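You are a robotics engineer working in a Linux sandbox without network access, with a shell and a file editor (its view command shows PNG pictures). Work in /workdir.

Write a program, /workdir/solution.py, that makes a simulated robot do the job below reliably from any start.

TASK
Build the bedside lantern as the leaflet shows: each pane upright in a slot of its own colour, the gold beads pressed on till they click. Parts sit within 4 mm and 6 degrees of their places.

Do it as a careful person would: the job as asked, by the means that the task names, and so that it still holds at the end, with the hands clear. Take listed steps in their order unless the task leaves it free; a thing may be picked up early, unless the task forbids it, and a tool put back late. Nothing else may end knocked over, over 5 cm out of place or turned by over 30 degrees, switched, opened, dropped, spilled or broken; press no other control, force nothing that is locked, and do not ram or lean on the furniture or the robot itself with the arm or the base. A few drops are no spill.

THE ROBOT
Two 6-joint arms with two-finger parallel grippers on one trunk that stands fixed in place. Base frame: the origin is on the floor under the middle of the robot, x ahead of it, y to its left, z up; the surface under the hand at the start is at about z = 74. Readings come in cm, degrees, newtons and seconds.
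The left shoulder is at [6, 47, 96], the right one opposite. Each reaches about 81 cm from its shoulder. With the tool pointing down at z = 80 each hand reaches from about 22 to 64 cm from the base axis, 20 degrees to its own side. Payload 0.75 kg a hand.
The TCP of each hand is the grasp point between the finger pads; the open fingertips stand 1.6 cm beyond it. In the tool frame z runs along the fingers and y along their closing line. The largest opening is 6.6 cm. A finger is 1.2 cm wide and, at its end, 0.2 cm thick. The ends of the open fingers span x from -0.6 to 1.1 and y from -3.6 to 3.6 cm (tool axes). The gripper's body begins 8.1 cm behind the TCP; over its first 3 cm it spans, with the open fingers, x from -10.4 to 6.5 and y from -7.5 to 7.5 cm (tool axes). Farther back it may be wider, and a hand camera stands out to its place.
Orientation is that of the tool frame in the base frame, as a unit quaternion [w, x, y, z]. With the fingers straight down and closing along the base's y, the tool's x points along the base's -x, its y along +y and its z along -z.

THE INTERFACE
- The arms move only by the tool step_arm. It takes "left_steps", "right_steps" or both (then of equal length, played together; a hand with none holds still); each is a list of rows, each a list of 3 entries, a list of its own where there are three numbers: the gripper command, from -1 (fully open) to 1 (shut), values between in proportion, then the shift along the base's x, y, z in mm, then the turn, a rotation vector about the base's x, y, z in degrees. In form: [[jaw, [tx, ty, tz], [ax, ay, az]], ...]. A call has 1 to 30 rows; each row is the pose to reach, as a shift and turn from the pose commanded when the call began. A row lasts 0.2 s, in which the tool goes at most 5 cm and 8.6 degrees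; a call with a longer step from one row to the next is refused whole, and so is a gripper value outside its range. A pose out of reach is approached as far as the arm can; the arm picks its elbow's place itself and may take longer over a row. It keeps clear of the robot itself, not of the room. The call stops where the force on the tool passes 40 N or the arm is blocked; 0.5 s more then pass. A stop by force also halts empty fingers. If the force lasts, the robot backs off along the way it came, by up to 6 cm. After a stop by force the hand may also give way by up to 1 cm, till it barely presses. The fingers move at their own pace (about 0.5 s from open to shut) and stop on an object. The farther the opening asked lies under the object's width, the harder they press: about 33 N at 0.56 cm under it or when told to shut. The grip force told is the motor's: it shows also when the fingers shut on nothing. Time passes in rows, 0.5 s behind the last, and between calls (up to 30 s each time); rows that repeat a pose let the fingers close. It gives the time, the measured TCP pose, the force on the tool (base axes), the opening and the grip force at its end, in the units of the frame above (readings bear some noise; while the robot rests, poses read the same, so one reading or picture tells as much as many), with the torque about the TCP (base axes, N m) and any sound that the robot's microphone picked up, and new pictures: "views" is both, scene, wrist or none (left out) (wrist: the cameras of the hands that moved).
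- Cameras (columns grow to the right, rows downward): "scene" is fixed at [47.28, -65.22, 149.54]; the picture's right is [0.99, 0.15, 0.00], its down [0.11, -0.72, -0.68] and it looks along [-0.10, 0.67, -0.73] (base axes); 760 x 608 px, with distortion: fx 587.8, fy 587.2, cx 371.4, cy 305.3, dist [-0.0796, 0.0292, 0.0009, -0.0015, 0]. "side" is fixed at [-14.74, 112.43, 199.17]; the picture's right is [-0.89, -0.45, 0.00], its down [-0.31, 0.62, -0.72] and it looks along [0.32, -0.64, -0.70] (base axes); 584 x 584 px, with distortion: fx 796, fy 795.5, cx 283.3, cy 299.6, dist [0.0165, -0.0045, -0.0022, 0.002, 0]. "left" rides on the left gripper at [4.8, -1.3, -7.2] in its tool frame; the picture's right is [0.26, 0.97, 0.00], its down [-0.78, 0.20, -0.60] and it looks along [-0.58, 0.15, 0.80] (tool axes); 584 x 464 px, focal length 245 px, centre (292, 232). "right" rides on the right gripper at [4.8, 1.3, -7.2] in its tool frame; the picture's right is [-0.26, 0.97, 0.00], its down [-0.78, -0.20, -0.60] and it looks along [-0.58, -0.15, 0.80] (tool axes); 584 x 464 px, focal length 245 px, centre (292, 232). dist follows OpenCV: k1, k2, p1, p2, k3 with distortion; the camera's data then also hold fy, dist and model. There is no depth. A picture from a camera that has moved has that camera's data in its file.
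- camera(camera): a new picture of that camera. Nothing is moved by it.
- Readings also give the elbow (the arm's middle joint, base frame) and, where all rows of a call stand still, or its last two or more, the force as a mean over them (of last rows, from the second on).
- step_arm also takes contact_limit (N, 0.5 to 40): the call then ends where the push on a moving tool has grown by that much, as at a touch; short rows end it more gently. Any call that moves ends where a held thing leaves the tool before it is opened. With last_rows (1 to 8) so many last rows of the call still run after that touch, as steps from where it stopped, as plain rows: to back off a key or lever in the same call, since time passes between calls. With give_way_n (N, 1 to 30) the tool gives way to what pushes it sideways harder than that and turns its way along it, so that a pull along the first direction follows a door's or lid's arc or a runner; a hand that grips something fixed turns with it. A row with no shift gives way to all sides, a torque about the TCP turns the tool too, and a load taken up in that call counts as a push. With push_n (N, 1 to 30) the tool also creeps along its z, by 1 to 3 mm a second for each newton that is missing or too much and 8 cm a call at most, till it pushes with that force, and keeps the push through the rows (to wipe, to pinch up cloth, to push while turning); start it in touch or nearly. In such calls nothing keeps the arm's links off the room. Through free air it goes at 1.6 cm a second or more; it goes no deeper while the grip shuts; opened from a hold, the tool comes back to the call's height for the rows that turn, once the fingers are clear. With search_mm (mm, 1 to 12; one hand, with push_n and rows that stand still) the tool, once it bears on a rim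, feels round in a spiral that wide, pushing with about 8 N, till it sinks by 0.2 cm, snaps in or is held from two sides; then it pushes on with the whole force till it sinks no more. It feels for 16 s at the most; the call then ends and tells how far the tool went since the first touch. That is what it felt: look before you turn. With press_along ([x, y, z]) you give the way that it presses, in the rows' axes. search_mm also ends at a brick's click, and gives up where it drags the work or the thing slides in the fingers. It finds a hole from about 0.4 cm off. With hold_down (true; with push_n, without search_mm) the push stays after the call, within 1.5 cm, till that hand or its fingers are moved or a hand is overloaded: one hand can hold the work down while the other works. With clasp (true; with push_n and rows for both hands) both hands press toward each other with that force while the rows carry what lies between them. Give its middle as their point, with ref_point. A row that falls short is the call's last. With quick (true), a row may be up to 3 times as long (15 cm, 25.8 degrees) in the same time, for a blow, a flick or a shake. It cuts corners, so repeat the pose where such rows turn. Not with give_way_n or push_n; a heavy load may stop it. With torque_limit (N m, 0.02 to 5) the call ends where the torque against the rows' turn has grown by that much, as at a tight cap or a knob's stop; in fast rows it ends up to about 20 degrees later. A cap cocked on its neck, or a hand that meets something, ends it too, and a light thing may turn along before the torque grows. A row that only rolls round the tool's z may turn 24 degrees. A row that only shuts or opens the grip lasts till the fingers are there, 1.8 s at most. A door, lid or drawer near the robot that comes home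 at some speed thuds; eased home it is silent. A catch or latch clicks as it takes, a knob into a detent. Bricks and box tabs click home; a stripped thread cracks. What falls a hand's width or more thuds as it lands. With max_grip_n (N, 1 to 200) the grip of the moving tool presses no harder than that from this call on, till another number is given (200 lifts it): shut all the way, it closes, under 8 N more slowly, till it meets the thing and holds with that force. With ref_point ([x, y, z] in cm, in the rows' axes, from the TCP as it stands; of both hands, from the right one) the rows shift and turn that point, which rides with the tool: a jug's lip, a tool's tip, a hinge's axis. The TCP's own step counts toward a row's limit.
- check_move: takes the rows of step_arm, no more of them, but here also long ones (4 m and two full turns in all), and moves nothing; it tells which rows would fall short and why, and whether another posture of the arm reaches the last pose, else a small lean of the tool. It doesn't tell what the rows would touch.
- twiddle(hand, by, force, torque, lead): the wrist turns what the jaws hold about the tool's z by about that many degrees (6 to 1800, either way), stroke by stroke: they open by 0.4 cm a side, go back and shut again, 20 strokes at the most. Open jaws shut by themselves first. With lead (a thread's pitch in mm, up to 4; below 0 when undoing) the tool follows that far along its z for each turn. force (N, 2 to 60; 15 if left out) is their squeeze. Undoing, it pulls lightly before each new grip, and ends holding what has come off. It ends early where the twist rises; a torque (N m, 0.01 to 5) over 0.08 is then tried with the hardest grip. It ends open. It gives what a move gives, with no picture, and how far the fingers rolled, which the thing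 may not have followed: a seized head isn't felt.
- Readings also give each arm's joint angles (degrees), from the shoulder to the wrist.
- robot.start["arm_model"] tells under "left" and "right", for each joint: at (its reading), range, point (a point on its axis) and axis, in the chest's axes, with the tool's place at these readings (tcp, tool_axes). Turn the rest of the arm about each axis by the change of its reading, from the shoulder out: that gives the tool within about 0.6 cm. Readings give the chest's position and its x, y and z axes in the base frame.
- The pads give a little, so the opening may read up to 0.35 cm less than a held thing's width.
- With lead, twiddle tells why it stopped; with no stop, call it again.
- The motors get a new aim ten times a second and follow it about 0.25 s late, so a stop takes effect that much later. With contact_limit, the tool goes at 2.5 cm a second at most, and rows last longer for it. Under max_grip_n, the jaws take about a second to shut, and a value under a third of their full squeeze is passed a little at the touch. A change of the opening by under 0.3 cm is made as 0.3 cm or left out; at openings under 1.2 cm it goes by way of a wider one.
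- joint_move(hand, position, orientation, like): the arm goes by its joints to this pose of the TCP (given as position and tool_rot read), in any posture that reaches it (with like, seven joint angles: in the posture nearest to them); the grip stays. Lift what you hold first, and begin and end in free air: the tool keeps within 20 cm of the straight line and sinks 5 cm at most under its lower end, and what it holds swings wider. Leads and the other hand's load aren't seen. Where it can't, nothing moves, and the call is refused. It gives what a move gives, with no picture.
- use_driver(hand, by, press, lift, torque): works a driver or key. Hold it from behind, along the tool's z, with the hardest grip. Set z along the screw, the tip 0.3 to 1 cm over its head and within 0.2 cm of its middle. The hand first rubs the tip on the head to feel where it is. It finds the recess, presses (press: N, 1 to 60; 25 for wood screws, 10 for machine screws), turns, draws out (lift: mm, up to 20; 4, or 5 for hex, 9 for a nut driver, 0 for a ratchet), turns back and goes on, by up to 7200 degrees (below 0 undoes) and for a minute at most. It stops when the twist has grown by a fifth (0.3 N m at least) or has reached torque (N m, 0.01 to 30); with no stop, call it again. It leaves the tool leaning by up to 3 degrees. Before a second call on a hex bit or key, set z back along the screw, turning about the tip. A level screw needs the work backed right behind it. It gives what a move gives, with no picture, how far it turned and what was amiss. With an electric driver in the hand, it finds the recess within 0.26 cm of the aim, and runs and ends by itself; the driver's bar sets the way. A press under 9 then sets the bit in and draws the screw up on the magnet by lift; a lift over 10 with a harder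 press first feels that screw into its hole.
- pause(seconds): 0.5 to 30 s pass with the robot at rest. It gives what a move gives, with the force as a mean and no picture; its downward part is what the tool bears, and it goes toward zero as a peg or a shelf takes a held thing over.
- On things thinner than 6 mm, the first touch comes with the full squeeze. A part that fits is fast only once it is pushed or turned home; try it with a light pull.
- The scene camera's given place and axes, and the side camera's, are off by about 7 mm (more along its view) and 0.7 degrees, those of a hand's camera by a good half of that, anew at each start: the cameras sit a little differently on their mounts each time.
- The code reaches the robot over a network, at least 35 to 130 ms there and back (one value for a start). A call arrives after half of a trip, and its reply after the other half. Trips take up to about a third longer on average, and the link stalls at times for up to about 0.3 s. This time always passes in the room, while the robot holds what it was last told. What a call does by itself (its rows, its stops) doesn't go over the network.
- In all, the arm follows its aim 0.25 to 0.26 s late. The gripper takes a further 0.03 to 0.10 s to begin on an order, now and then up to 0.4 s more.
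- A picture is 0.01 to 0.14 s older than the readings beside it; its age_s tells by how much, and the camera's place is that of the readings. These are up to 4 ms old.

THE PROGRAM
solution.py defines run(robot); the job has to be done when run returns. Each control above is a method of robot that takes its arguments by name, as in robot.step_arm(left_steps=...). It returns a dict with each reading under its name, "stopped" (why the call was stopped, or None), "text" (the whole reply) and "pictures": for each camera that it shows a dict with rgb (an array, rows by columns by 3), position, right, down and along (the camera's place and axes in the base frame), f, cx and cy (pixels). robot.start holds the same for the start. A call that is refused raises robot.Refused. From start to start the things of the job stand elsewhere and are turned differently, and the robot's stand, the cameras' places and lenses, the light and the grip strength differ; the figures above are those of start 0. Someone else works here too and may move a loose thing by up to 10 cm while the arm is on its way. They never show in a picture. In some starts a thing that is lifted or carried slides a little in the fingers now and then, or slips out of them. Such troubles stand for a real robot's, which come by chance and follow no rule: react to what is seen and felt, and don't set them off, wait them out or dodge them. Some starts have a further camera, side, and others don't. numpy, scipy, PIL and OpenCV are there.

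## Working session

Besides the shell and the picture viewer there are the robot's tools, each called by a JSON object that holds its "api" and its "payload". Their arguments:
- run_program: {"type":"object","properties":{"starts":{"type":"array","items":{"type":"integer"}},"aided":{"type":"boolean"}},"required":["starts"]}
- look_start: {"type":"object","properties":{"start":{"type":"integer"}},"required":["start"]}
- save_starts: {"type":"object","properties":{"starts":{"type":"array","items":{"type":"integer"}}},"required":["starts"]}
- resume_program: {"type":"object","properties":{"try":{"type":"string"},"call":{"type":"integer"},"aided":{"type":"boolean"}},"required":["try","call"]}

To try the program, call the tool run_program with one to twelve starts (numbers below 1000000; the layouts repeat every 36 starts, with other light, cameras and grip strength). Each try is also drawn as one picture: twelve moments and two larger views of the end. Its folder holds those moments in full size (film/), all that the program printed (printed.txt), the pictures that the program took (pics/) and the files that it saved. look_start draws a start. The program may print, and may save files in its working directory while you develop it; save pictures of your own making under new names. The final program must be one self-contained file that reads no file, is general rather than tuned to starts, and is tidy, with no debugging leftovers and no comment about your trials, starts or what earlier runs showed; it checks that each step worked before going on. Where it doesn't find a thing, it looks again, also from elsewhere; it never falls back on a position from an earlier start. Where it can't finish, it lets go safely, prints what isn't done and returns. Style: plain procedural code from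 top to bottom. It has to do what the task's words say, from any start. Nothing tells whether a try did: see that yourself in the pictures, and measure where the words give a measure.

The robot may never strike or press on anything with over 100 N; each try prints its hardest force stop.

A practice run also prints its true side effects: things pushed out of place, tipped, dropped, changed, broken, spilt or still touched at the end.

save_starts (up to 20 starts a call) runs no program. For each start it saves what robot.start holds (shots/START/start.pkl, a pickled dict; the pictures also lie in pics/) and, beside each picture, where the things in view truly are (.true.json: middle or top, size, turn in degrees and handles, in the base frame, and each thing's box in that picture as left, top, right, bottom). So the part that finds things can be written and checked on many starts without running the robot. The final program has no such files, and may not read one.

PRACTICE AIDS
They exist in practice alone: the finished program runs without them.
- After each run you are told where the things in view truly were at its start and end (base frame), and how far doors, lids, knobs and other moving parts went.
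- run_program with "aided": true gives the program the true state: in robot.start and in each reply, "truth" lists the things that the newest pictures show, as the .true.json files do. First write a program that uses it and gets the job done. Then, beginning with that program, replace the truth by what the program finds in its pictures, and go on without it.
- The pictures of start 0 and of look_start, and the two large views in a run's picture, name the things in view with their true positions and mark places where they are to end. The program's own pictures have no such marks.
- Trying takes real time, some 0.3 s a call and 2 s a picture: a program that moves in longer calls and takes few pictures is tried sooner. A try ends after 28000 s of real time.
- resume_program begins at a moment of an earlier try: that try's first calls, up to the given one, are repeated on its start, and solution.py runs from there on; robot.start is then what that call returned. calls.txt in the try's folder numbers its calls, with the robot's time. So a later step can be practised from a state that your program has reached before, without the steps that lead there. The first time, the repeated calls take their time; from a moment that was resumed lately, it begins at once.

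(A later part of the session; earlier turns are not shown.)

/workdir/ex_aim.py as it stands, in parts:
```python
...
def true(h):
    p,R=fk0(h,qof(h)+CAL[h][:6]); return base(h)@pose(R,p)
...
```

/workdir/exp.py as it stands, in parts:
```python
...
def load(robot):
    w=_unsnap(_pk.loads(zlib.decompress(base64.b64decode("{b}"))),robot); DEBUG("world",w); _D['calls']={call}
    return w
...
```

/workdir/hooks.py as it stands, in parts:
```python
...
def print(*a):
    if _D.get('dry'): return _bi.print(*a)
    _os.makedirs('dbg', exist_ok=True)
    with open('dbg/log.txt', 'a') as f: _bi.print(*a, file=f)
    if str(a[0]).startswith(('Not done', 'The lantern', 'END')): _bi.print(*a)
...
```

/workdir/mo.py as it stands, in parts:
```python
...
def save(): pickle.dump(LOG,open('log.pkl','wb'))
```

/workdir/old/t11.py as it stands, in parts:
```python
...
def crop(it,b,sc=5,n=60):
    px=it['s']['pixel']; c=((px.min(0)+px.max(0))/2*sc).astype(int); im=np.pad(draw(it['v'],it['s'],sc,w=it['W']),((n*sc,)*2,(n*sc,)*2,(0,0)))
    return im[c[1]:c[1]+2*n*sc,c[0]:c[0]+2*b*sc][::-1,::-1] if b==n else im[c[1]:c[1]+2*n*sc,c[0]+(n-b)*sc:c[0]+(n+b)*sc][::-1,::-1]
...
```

View /workdir/v/a.png

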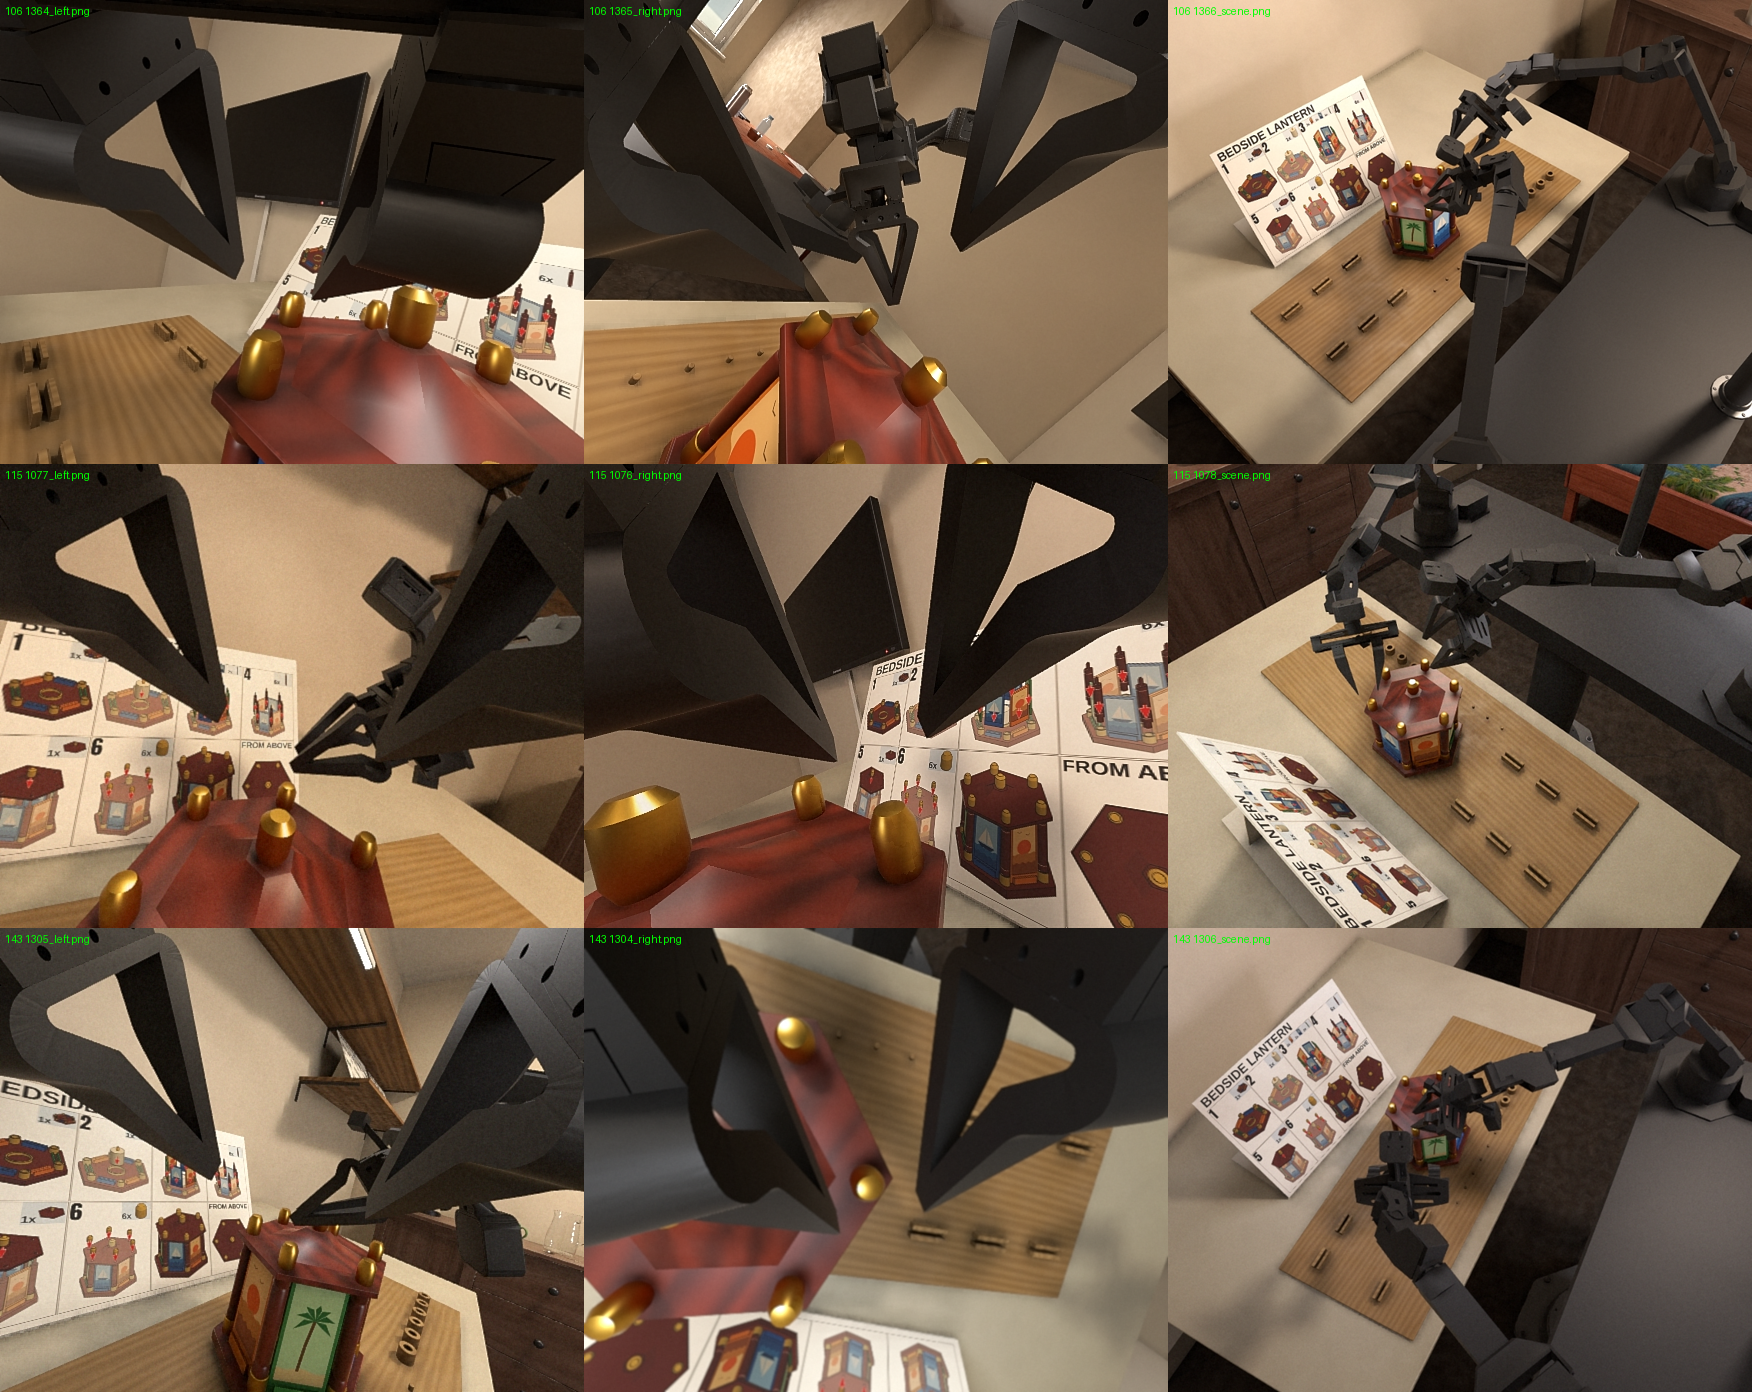

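```bash
cd /workdir && cat > endcrop.py <<'EOF'
import sys,glob,os,numpy as np,cv2
from PIL import Image,ImageDraw
tiles=[]
for s in '101 102 103 104 105 106 108 109 110 115 116 143'.split():
    f=sorted(glob.glob(f'runs/059_start{s}/film/*.png'))[-1]
    im=Image.open(f).convert('RGB'); a=np.array(im).astype(float)
    r,g,b=a[...,0],a[...,1],a[...,2]
    m=((r>1.9*g)&(r>1.9*b)&(r>70)).astype(np.float32)
    m[:60]=0;m[-60:]=0;m[:,:170]=0;m[:,-170:]=0
    m=cv2.GaussianBlur(m,(0,0),16)
    y,x=np.unravel_index(m.argmax(),m.shape)
    t=im.crop((x-60,y-50,x+60,y+70)).resize((420,420),Image.LANCZOS)
    ImageDraw.Draw(t).text((5,5),s,fill=(0,255,0))
    tiles.append(np.array(t))
Image.fromarray(np.vstack([np.hstack(tiles[i:i+4]) for i in (0,4,8)])).save('v/a.png')
EOF
python3 endcrop.py; grep -n -i -E "left the tool|thud|stopp" runs/059_start*/calls.txt | head -20; head -5 runs/059_start143/calls.txt
```

```text
1 0.9 s joint_move
2 1.7 s joint_move
3 4.3 s step_arm
4 6.9 s step_arm
5 6.9 s camera
```

View /workdir/v/a.png

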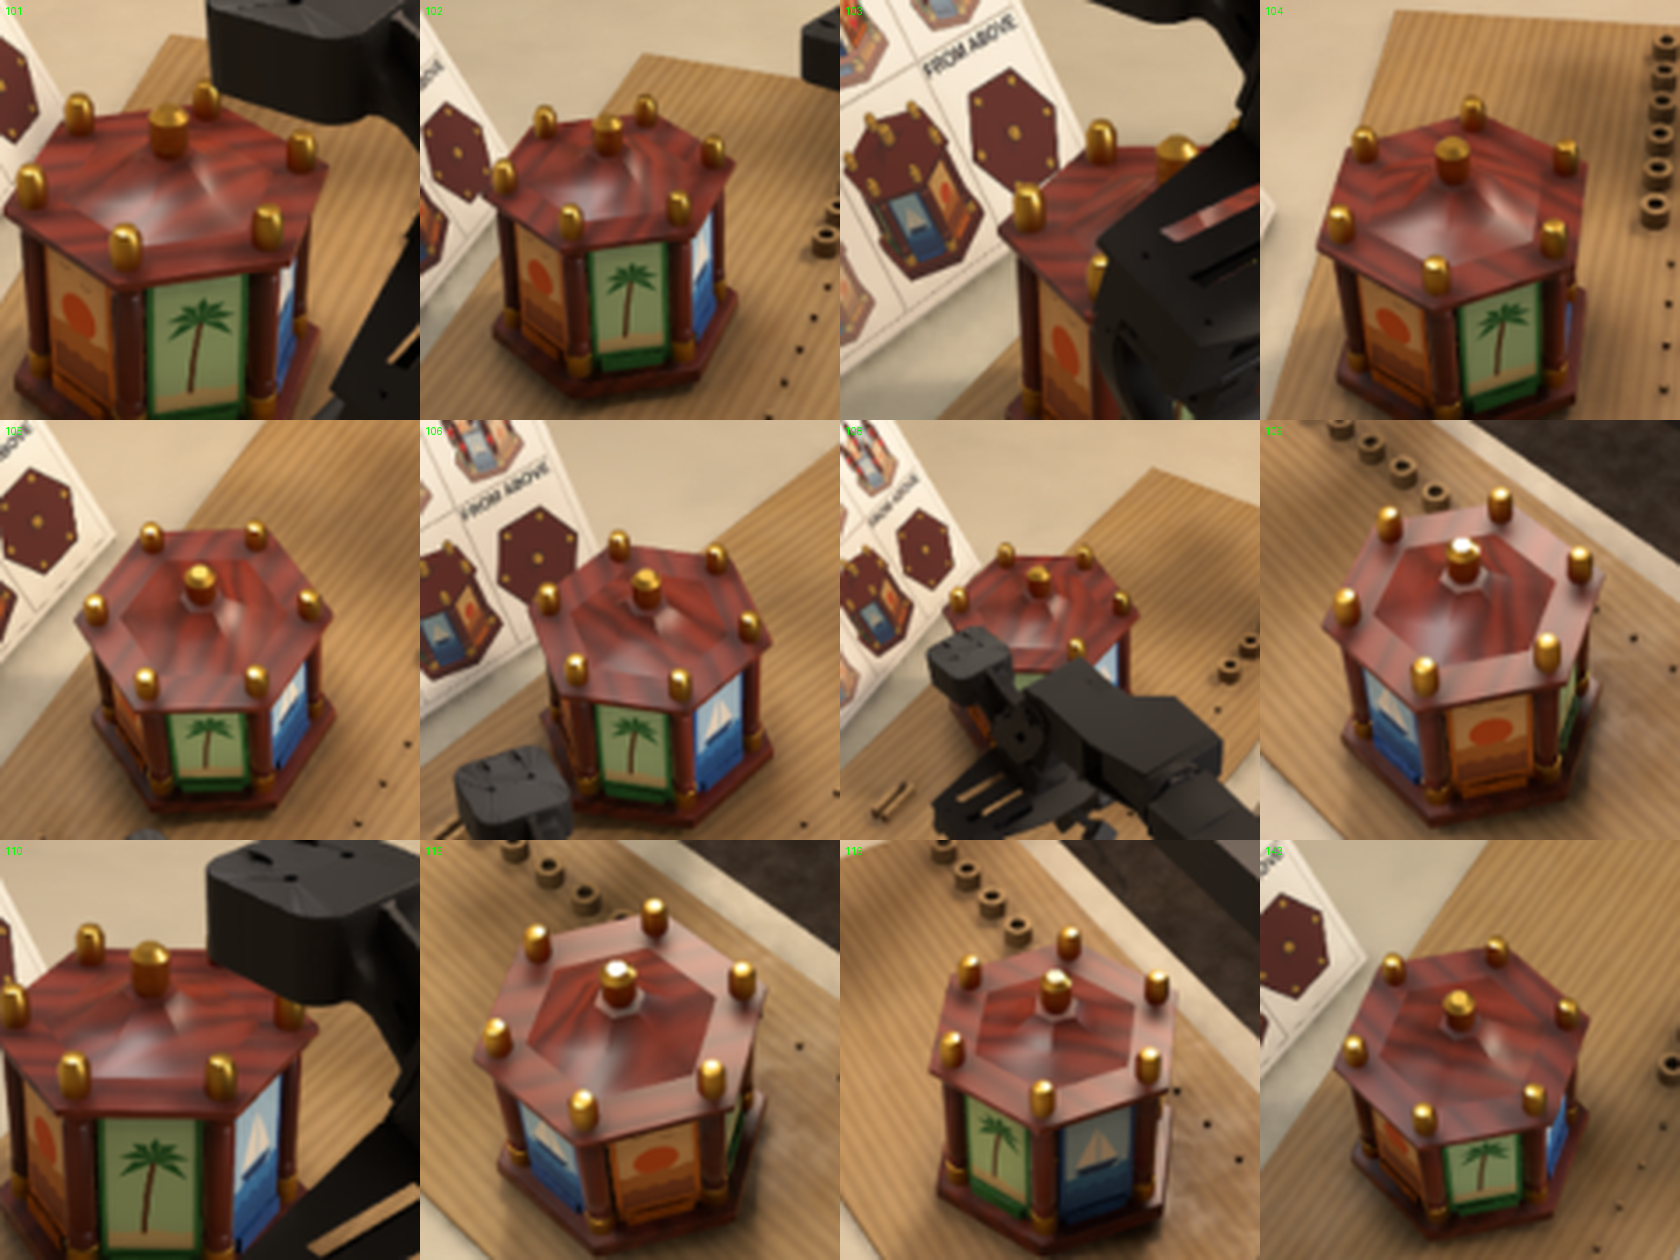

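View /workdir/runs/059_start143/film.png

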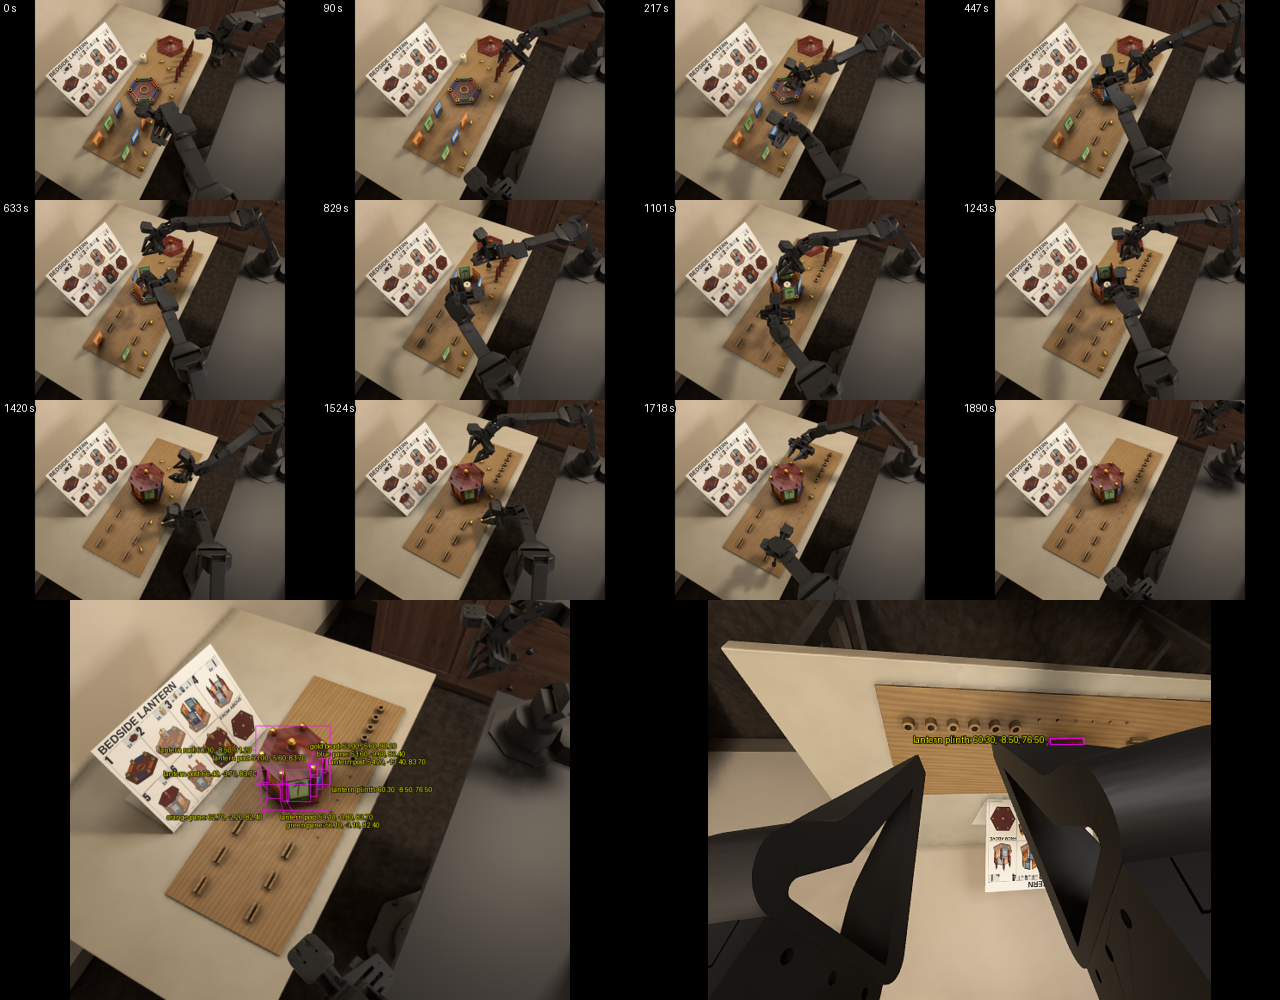

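```bash
cd /workdir && cat > lastn.py <<'EOF'
import sys,glob,os,numpy as np
from PIL import Image,ImageDraw
out=sys.argv[1]; cols=int(sys.argv[2]); w=int(sys.argv[3]); h=w*464//584
tiles=[]
for spec in sys.argv[4:]:
    s,cams,a,b,step=spec.split(':')
    fs=sorted(glob.glob(f'runs/059_start{s}/pics/*.png'),key=lambda f:int(os.path.basename(f).split('_')[0]))
    fs=[f for f in fs if any(f.endswith(c+'.png') for c in cams.split(','))]
    a,b=int(a),int(b)
    fs=fs[a:] if a<0 else [f for f in fs if a<=int(os.path.basename(f).split('_')[0])<=b]
    for f in fs[::int(step)]:
        im=Image.open(f).convert('RGB')
        if 'scene' not in f and 'side' not in f: im=im.rotate(180)
        im=im.resize((w,h),Image.LANCZOS); ImageDraw.Draw(im).text((4,4),s+' '+os.path.basename(f),fill=(0,255,0))
        tiles.append(np.array(im))
while len(tiles)%cols: tiles.append(np.zeros_like(tiles[0]))
Image.fromarray(np.vstack([np.hstack(tiles[i:i+cols]) for i in range(0,len(tiles),cols)])).save(out); print(len(tiles))
EOF
python3 lastn.py v/a.png 5 340 103:left,right,scene:-5:0:1 108:left,right,scene:-5:0:1 110:left,right,scene:-5:0:1
python3 lastn.py v/b.png 6 290 143:left:30:200:1
python3 lastn.py v/c.png 6 290 106:left,right:-18:0:1 115:left,right:-18:0:1
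```

```text
15
18
36
```

View /workdir/v/a.png

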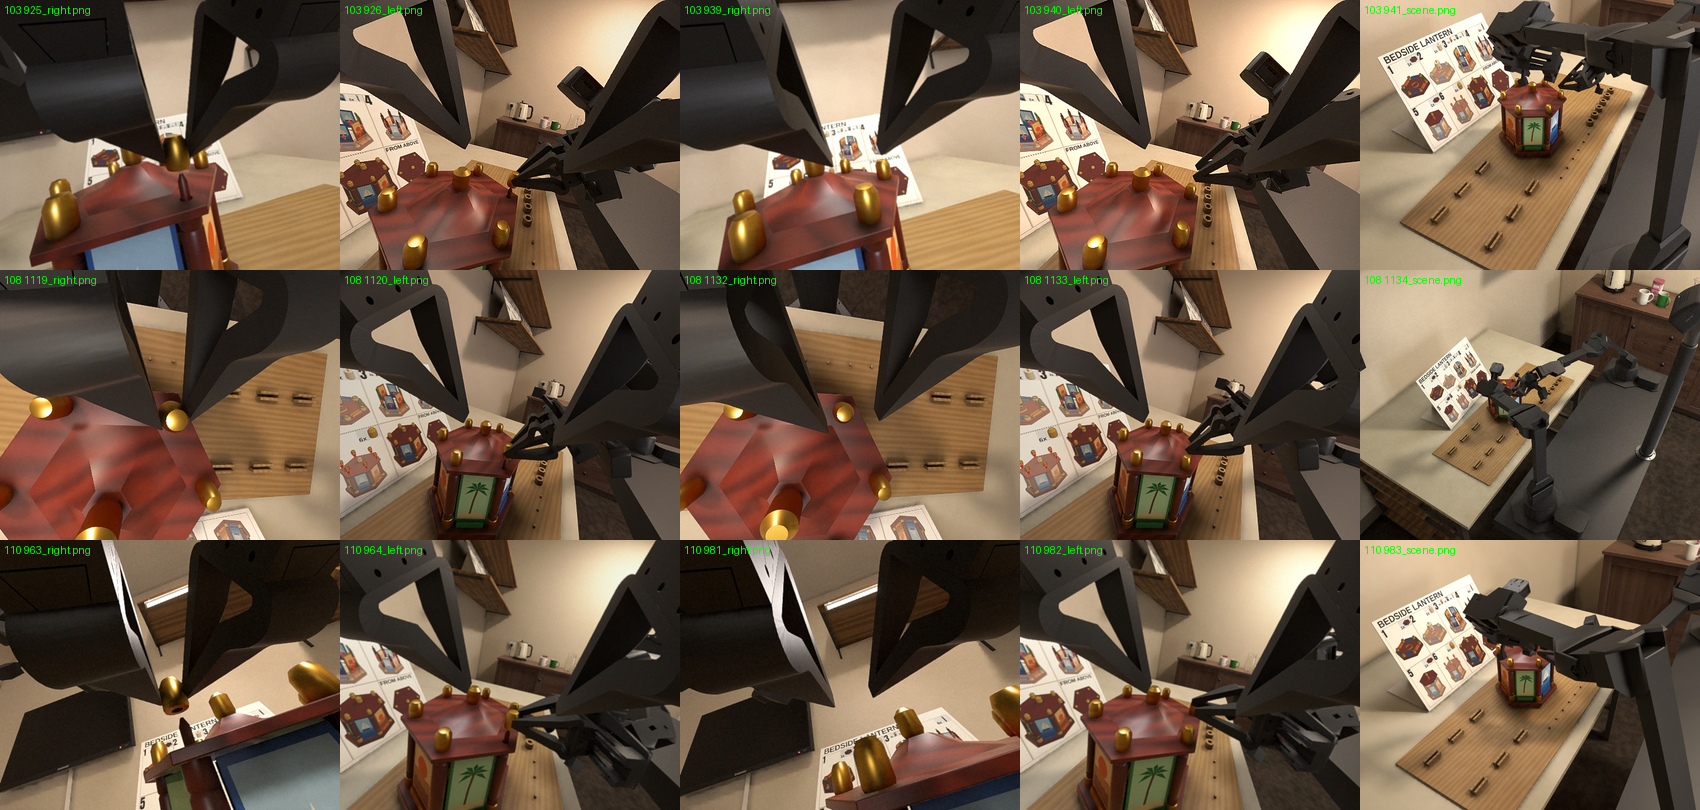

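View /workdir/v/b.png

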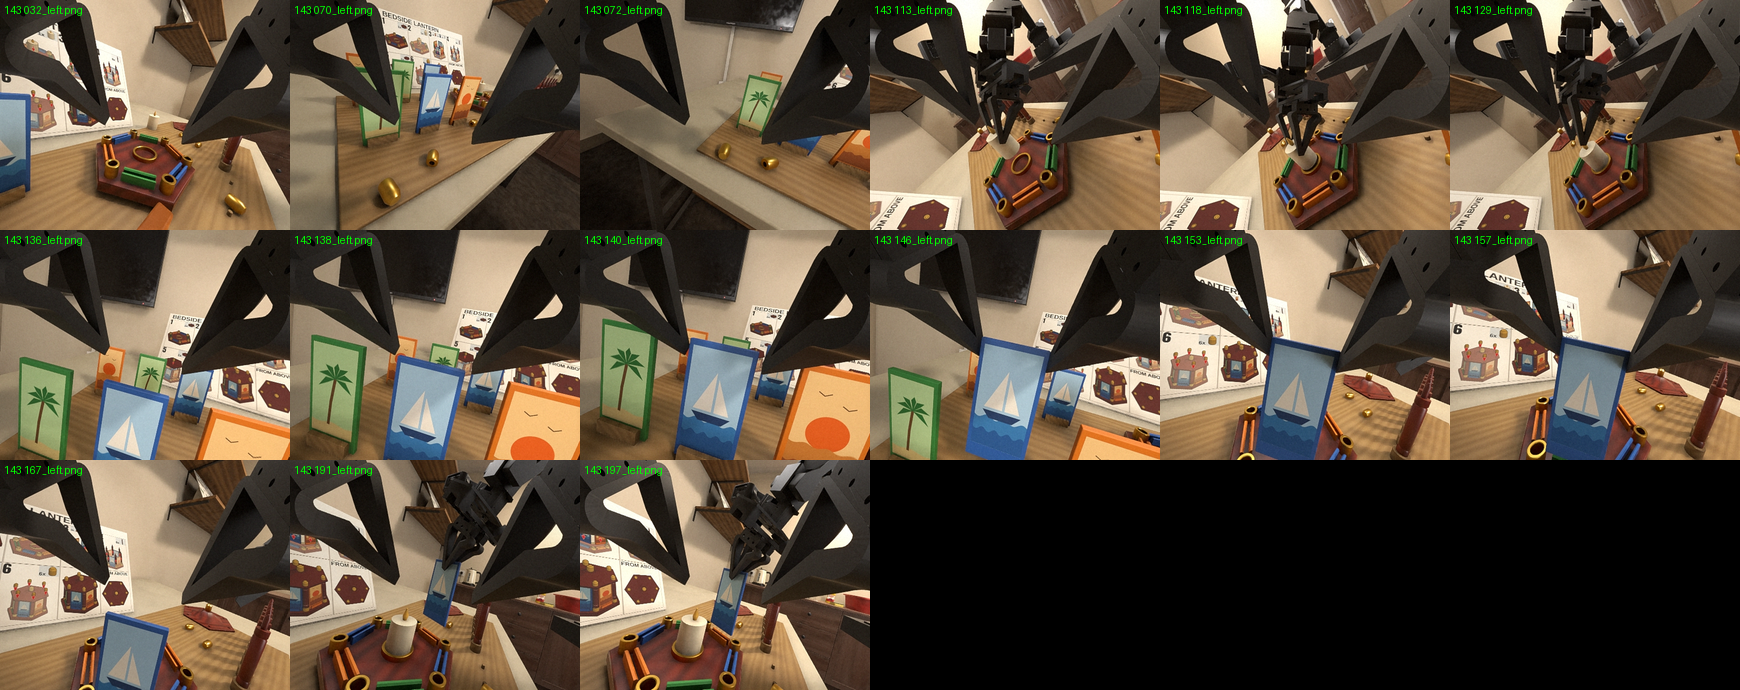

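View /workdir/v/c.png

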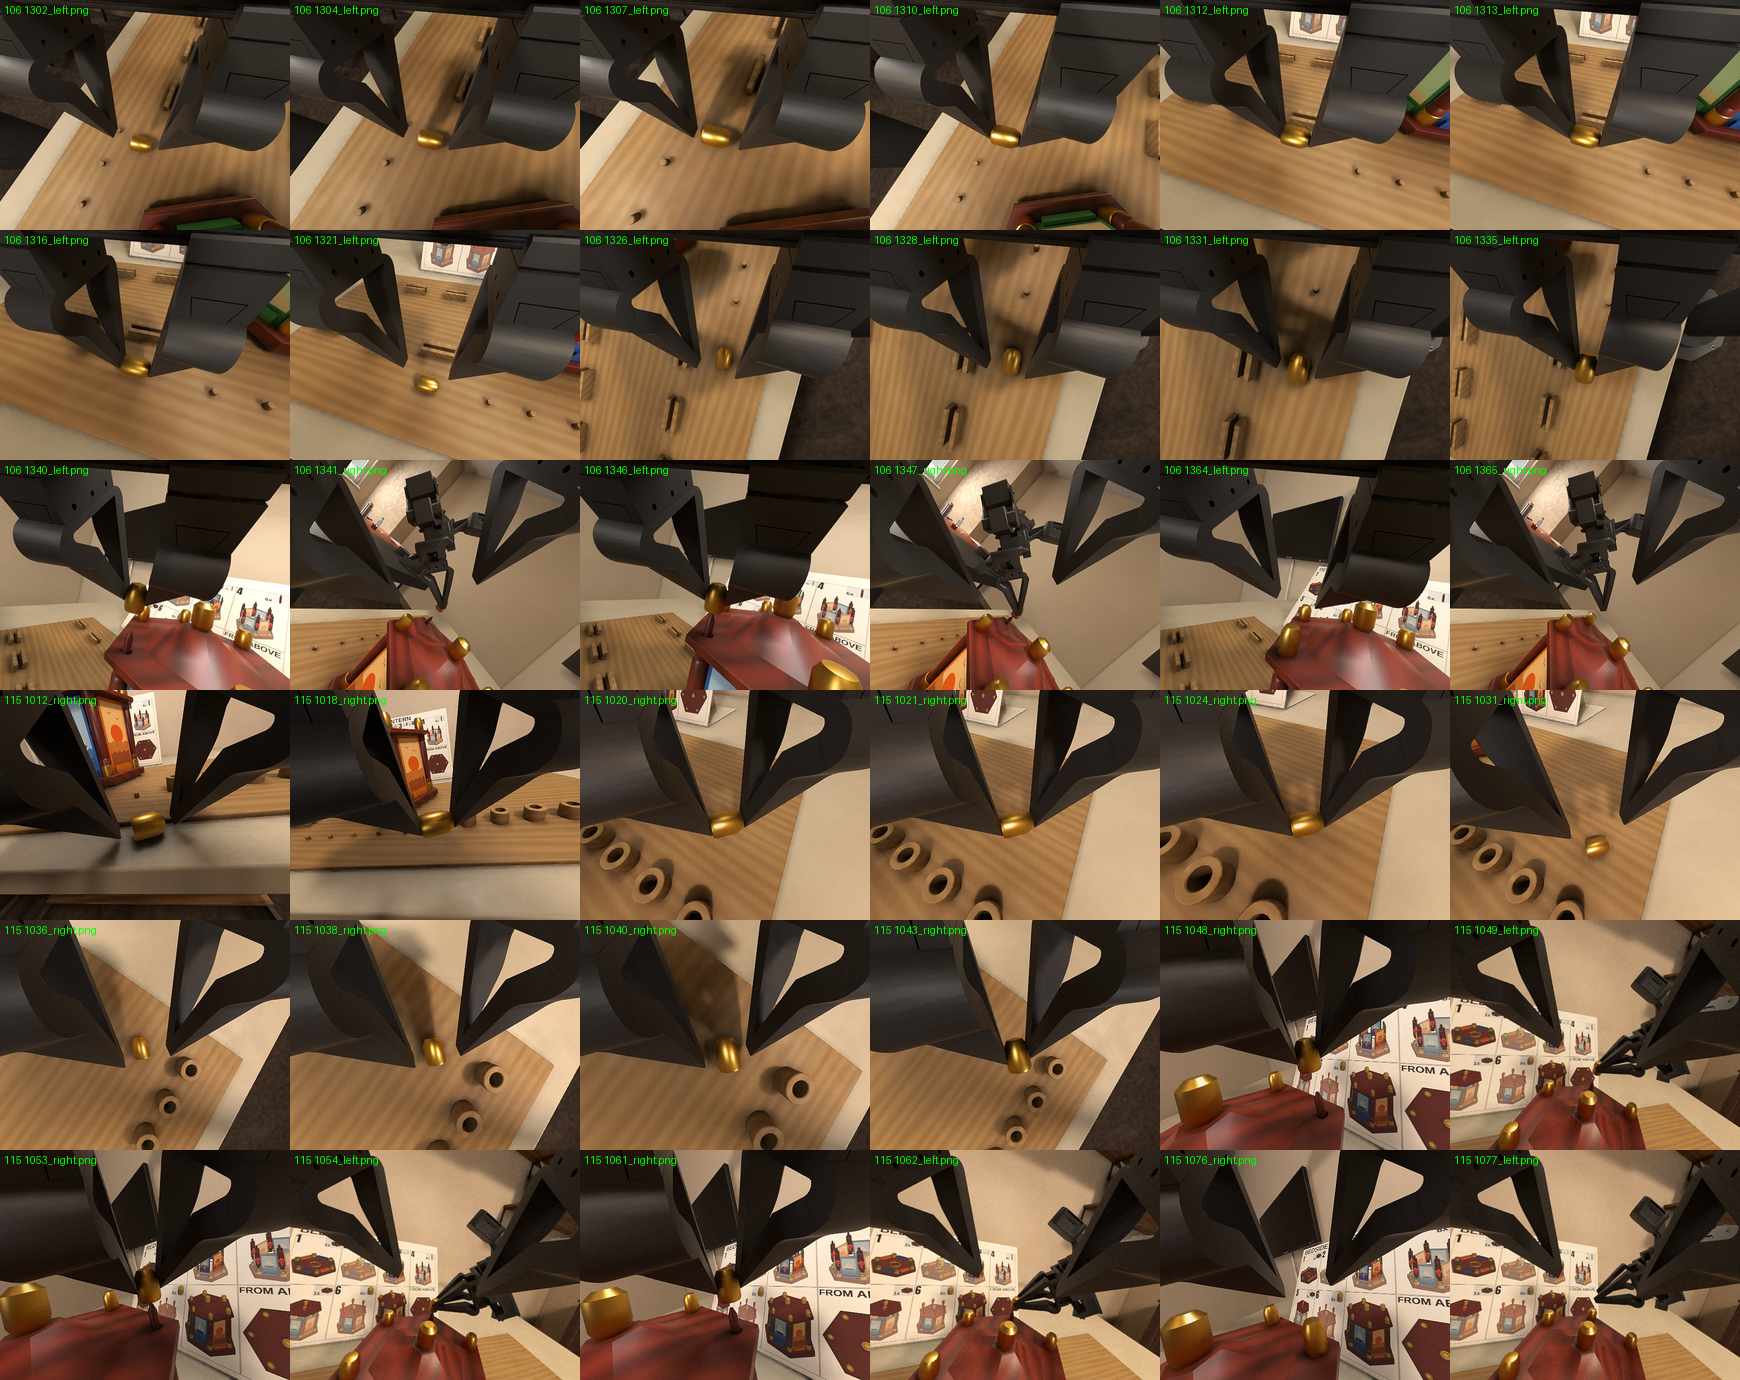

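```bash
cd /workdir && python3 lastn.py v/b.png 8 220 143:left:200:680:2; awk '$2>1150 && $2<1680 && NR%40==0' runs/059_start106/calls.txt; python3 lastn.py v/c.png 6 290 106:scene:560:1110:1;  python3 lastn.py v/a.png 4 420 115:scene:560:800:1
```

```text
40
760 1214.8 s step_arm
800 1302.0 s step_arm
840 1393.8 s step_arm
880 1455.8 s camera
920 1523.0 s step_arm
960 1589.5 s step_arm
1000 1659.1 s camera
24
8
```

View /workdir/v/b.png

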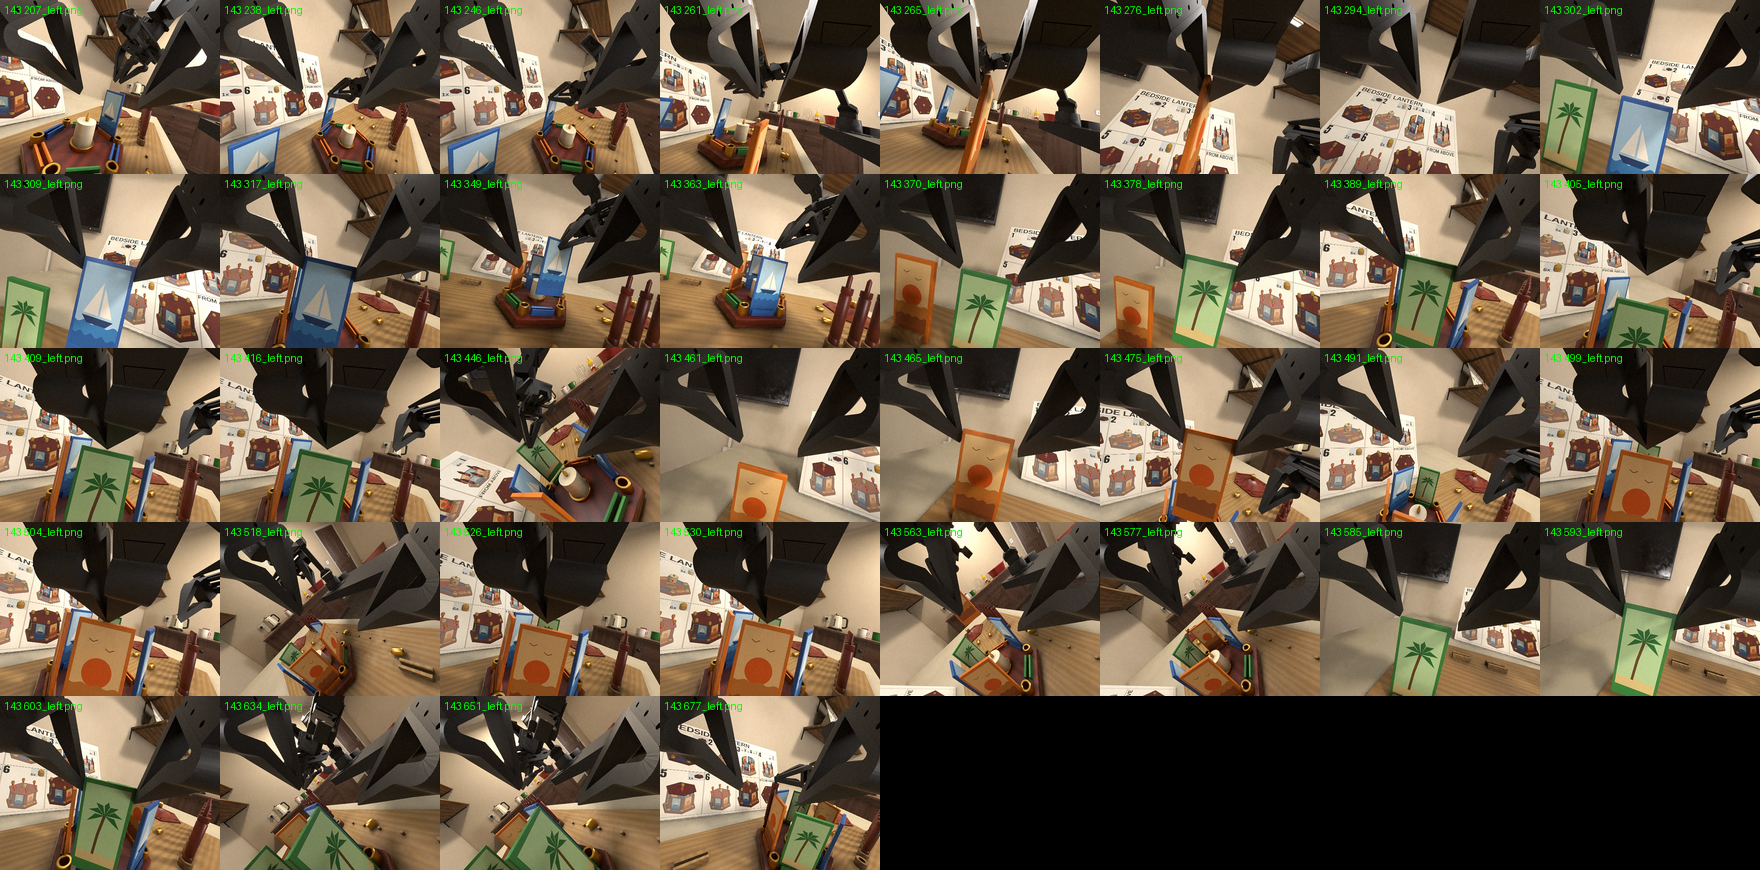

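View /workdir/v/c.png

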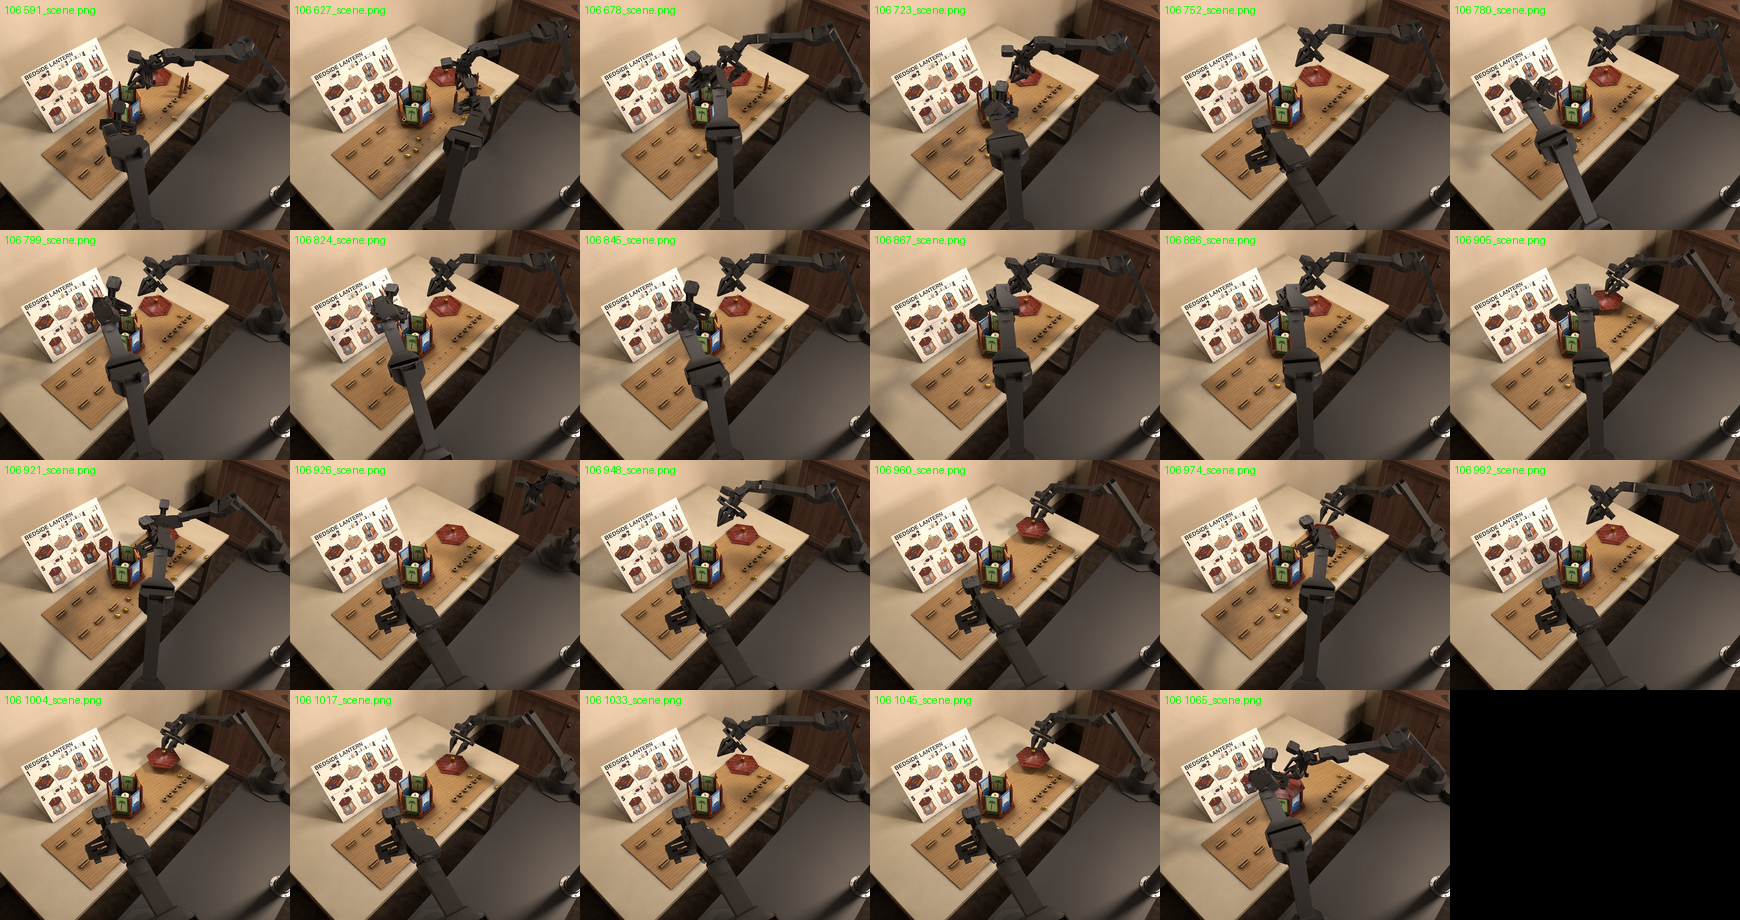

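View /workdir/v/a.png

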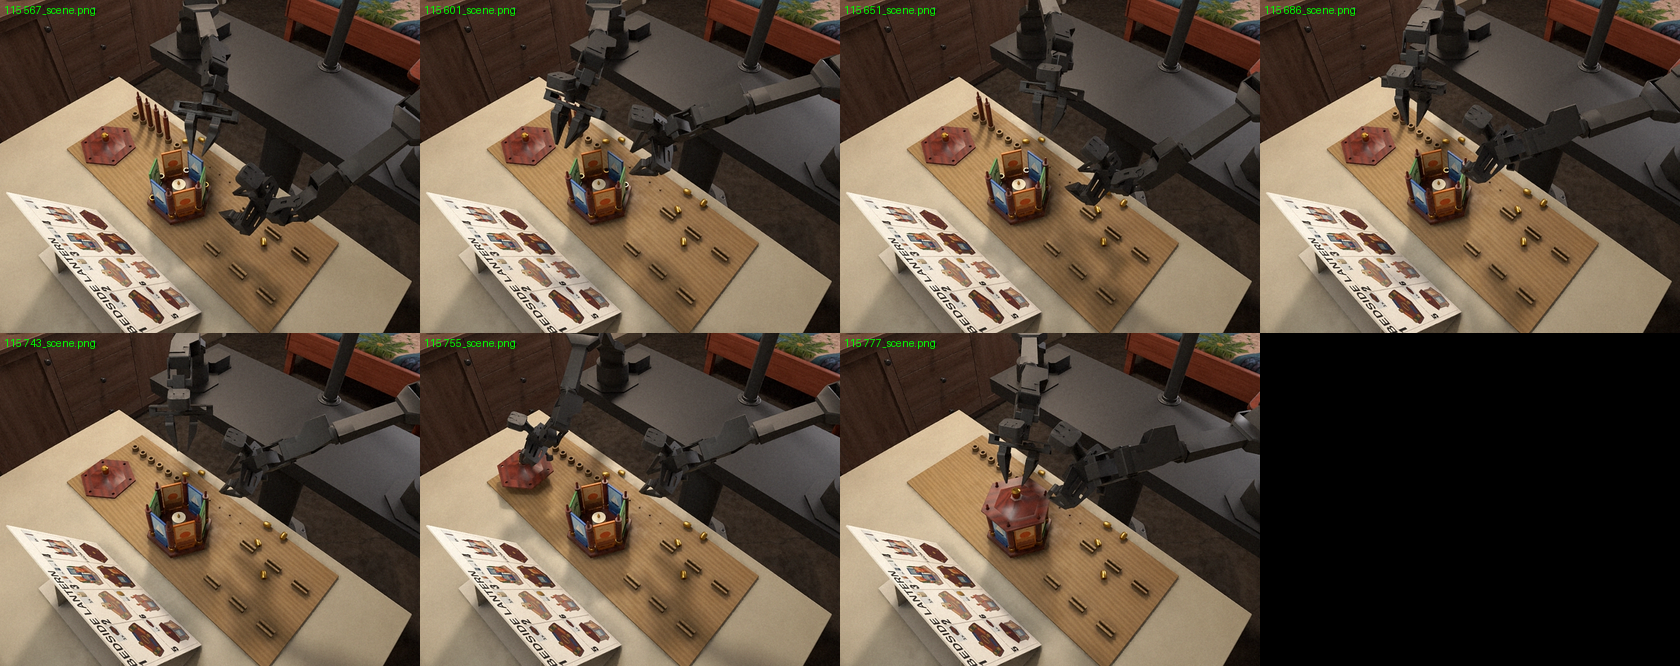

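```bash
cd /workdir && cp solution.py old/final_solution.py && md5sum solution.py && tail -2 runs/059_start106/calls.txt runs/059_start115/calls.txt 2>/dev/null; tail -n 2 runs/059_start106/calls.txt; tail -n 2 runs/059_start115/calls.txt; python3 -c "
import json,glob
f=glob.glob('shots/34/**/*.true.json',recursive=True)[0]; d=json.load(open(f)); print(type(d)); print(json.dumps(d)[:700])"; sed -n 1,60p kin.py
```

```text
1d37465f851c5927d890d553ae89e301  solution.py
1318 2120.9 s step_arm
1319 2121.7 s joint_move
1032 1560.8 s step_arm
1033 1561.5 s joint_move
<class 'dict'>
{"time_s": 0.0, "things": [{"name": "lantern plinth", "centre": [56.5, 3.0, 76.5], "size": [19.6, 17.0, 3.8], "yaw": -90.0, "tilt": 0, "foot_top_z": [74.6, 78.4], "box": [215, 203, 311, 299]}, {"name": "electric candle", "centre": [64.5, -11.5, 78.0], "size": [3.8, 3.8, 6.8], "yaw": -90.0, "tilt": 0, "foot_top_z": [74.6, 81.4], "box": [341, 203, 365, 234]}, {"name": "lantern post", "centre": [43.5, -12.0, 81.7], "size": [1.7, 1.7, 14.2], "yaw": -90.0, "tilt": 0, "foot_top_z": [74.6, 88.8]}, {"name": "lantern post", "centre": [43.5, -16.4, 81.7], "size": [1.7, 1.7, 14.2], "yaw": -90.0, "tilt": 0, "foot_top_z": [74.6, 88.8]}, {"name": "lantern post", "centre": [43.5, -20.8, 81.7], "size": [1.7
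import numpy as np
from scipy.spatial.transform import Rotation as Rot
def R_of(q): return Rot.from_quat([q[1],q[2],q[3],q[0]]).as_matrix()
DOWN=np.diag([-1.,1,-1])
def rz(a): return Rot.from_euler('z',a,degrees=True).as_matrix()
def ry(a): return Rot.from_euler('y',a,degrees=True).as_matrix()
def rx(a): return Rot.from_euler('x',a,degrees=True).as_matrix()
def fk(m,q):
    R=np.eye(3);t=np.zeros(3)
    for a,p,ax,qq in zip(m['at'],m['point'],m['axis'],q):
        ax=np.array(ax,float)
        if not ax.any(): continue
        Q=Rot.from_rotvec(ax/np.linalg.norm(ax)*np.radians(qq-a)).as_matrix()
        t=t+R@(np.array(p)-Q@np.array(p)); R=R@Q
    return R@np.array(m['tcp'])+t+[0,0,96], R@np.array(m['tool_axes']).T
SH={'left':np.array([6,47,96.]),'right':np.array([6,-47,96.])}
LU=np.hypot(30,5.955); AU=np.degrees(np.arctan2(5.955,30)); LF=30.0; LW=19.97
RANGE=np.array([[-175,175],[-104,70],[2,178],[-175,175],[-105,126],[-175,175]],float)
def fk0(h,q):
    s=-1 if h=='left' else 1
    R=rz(s*q[0])@ry(q[1]); p=SH[h]+R@[5.955,0,30]
    R=R@ry(q[2]); e=p; p=p+R@[0,0,LF]
    R=R@rz(s*q[3])@ry(q[4])@rz(s*q[5])
    return p+R@[0,0,LW],R
def ik(h,p,R,flip=False):
    s=-1 if h=='left' else 1
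    w=np.array(p)-R[:,2]*LW-SH[h]; d=np.linalg.norm(w)
    c=(d*d-LU*LU-LF*LF)/(2*LU*LF)
    if abs(c)>1: return None
    b=np.degrees(np.arccos(c))
    q1=np.degrees(np.arctan2(w[1],w[0]))
    el=np.degrees(np.arctan2(np.hypot(w[0],w[1]),w[2]))
    q2=el-np.degrees(np.arctan2(LF*np.sin(np.radians(b)),LU+LF*c))-AU
    q3=b+AU
    M=(rz(q1)@ry(q2+q3)).T@R
    sg=-1 if flip else 1
    q5=sg*np.degrees(np.arccos(np.clip(M[2,2],-1,1)))
    q4=np.degrees(np.arctan2(sg*M[1,2],sg*M[0,2])); q6=np.degrees(np.arctan2(sg*M[2,1],-sg*M[2,0]))
    return np.array([s*q1,q2,q3,s*q4,q5,s*q6])
```

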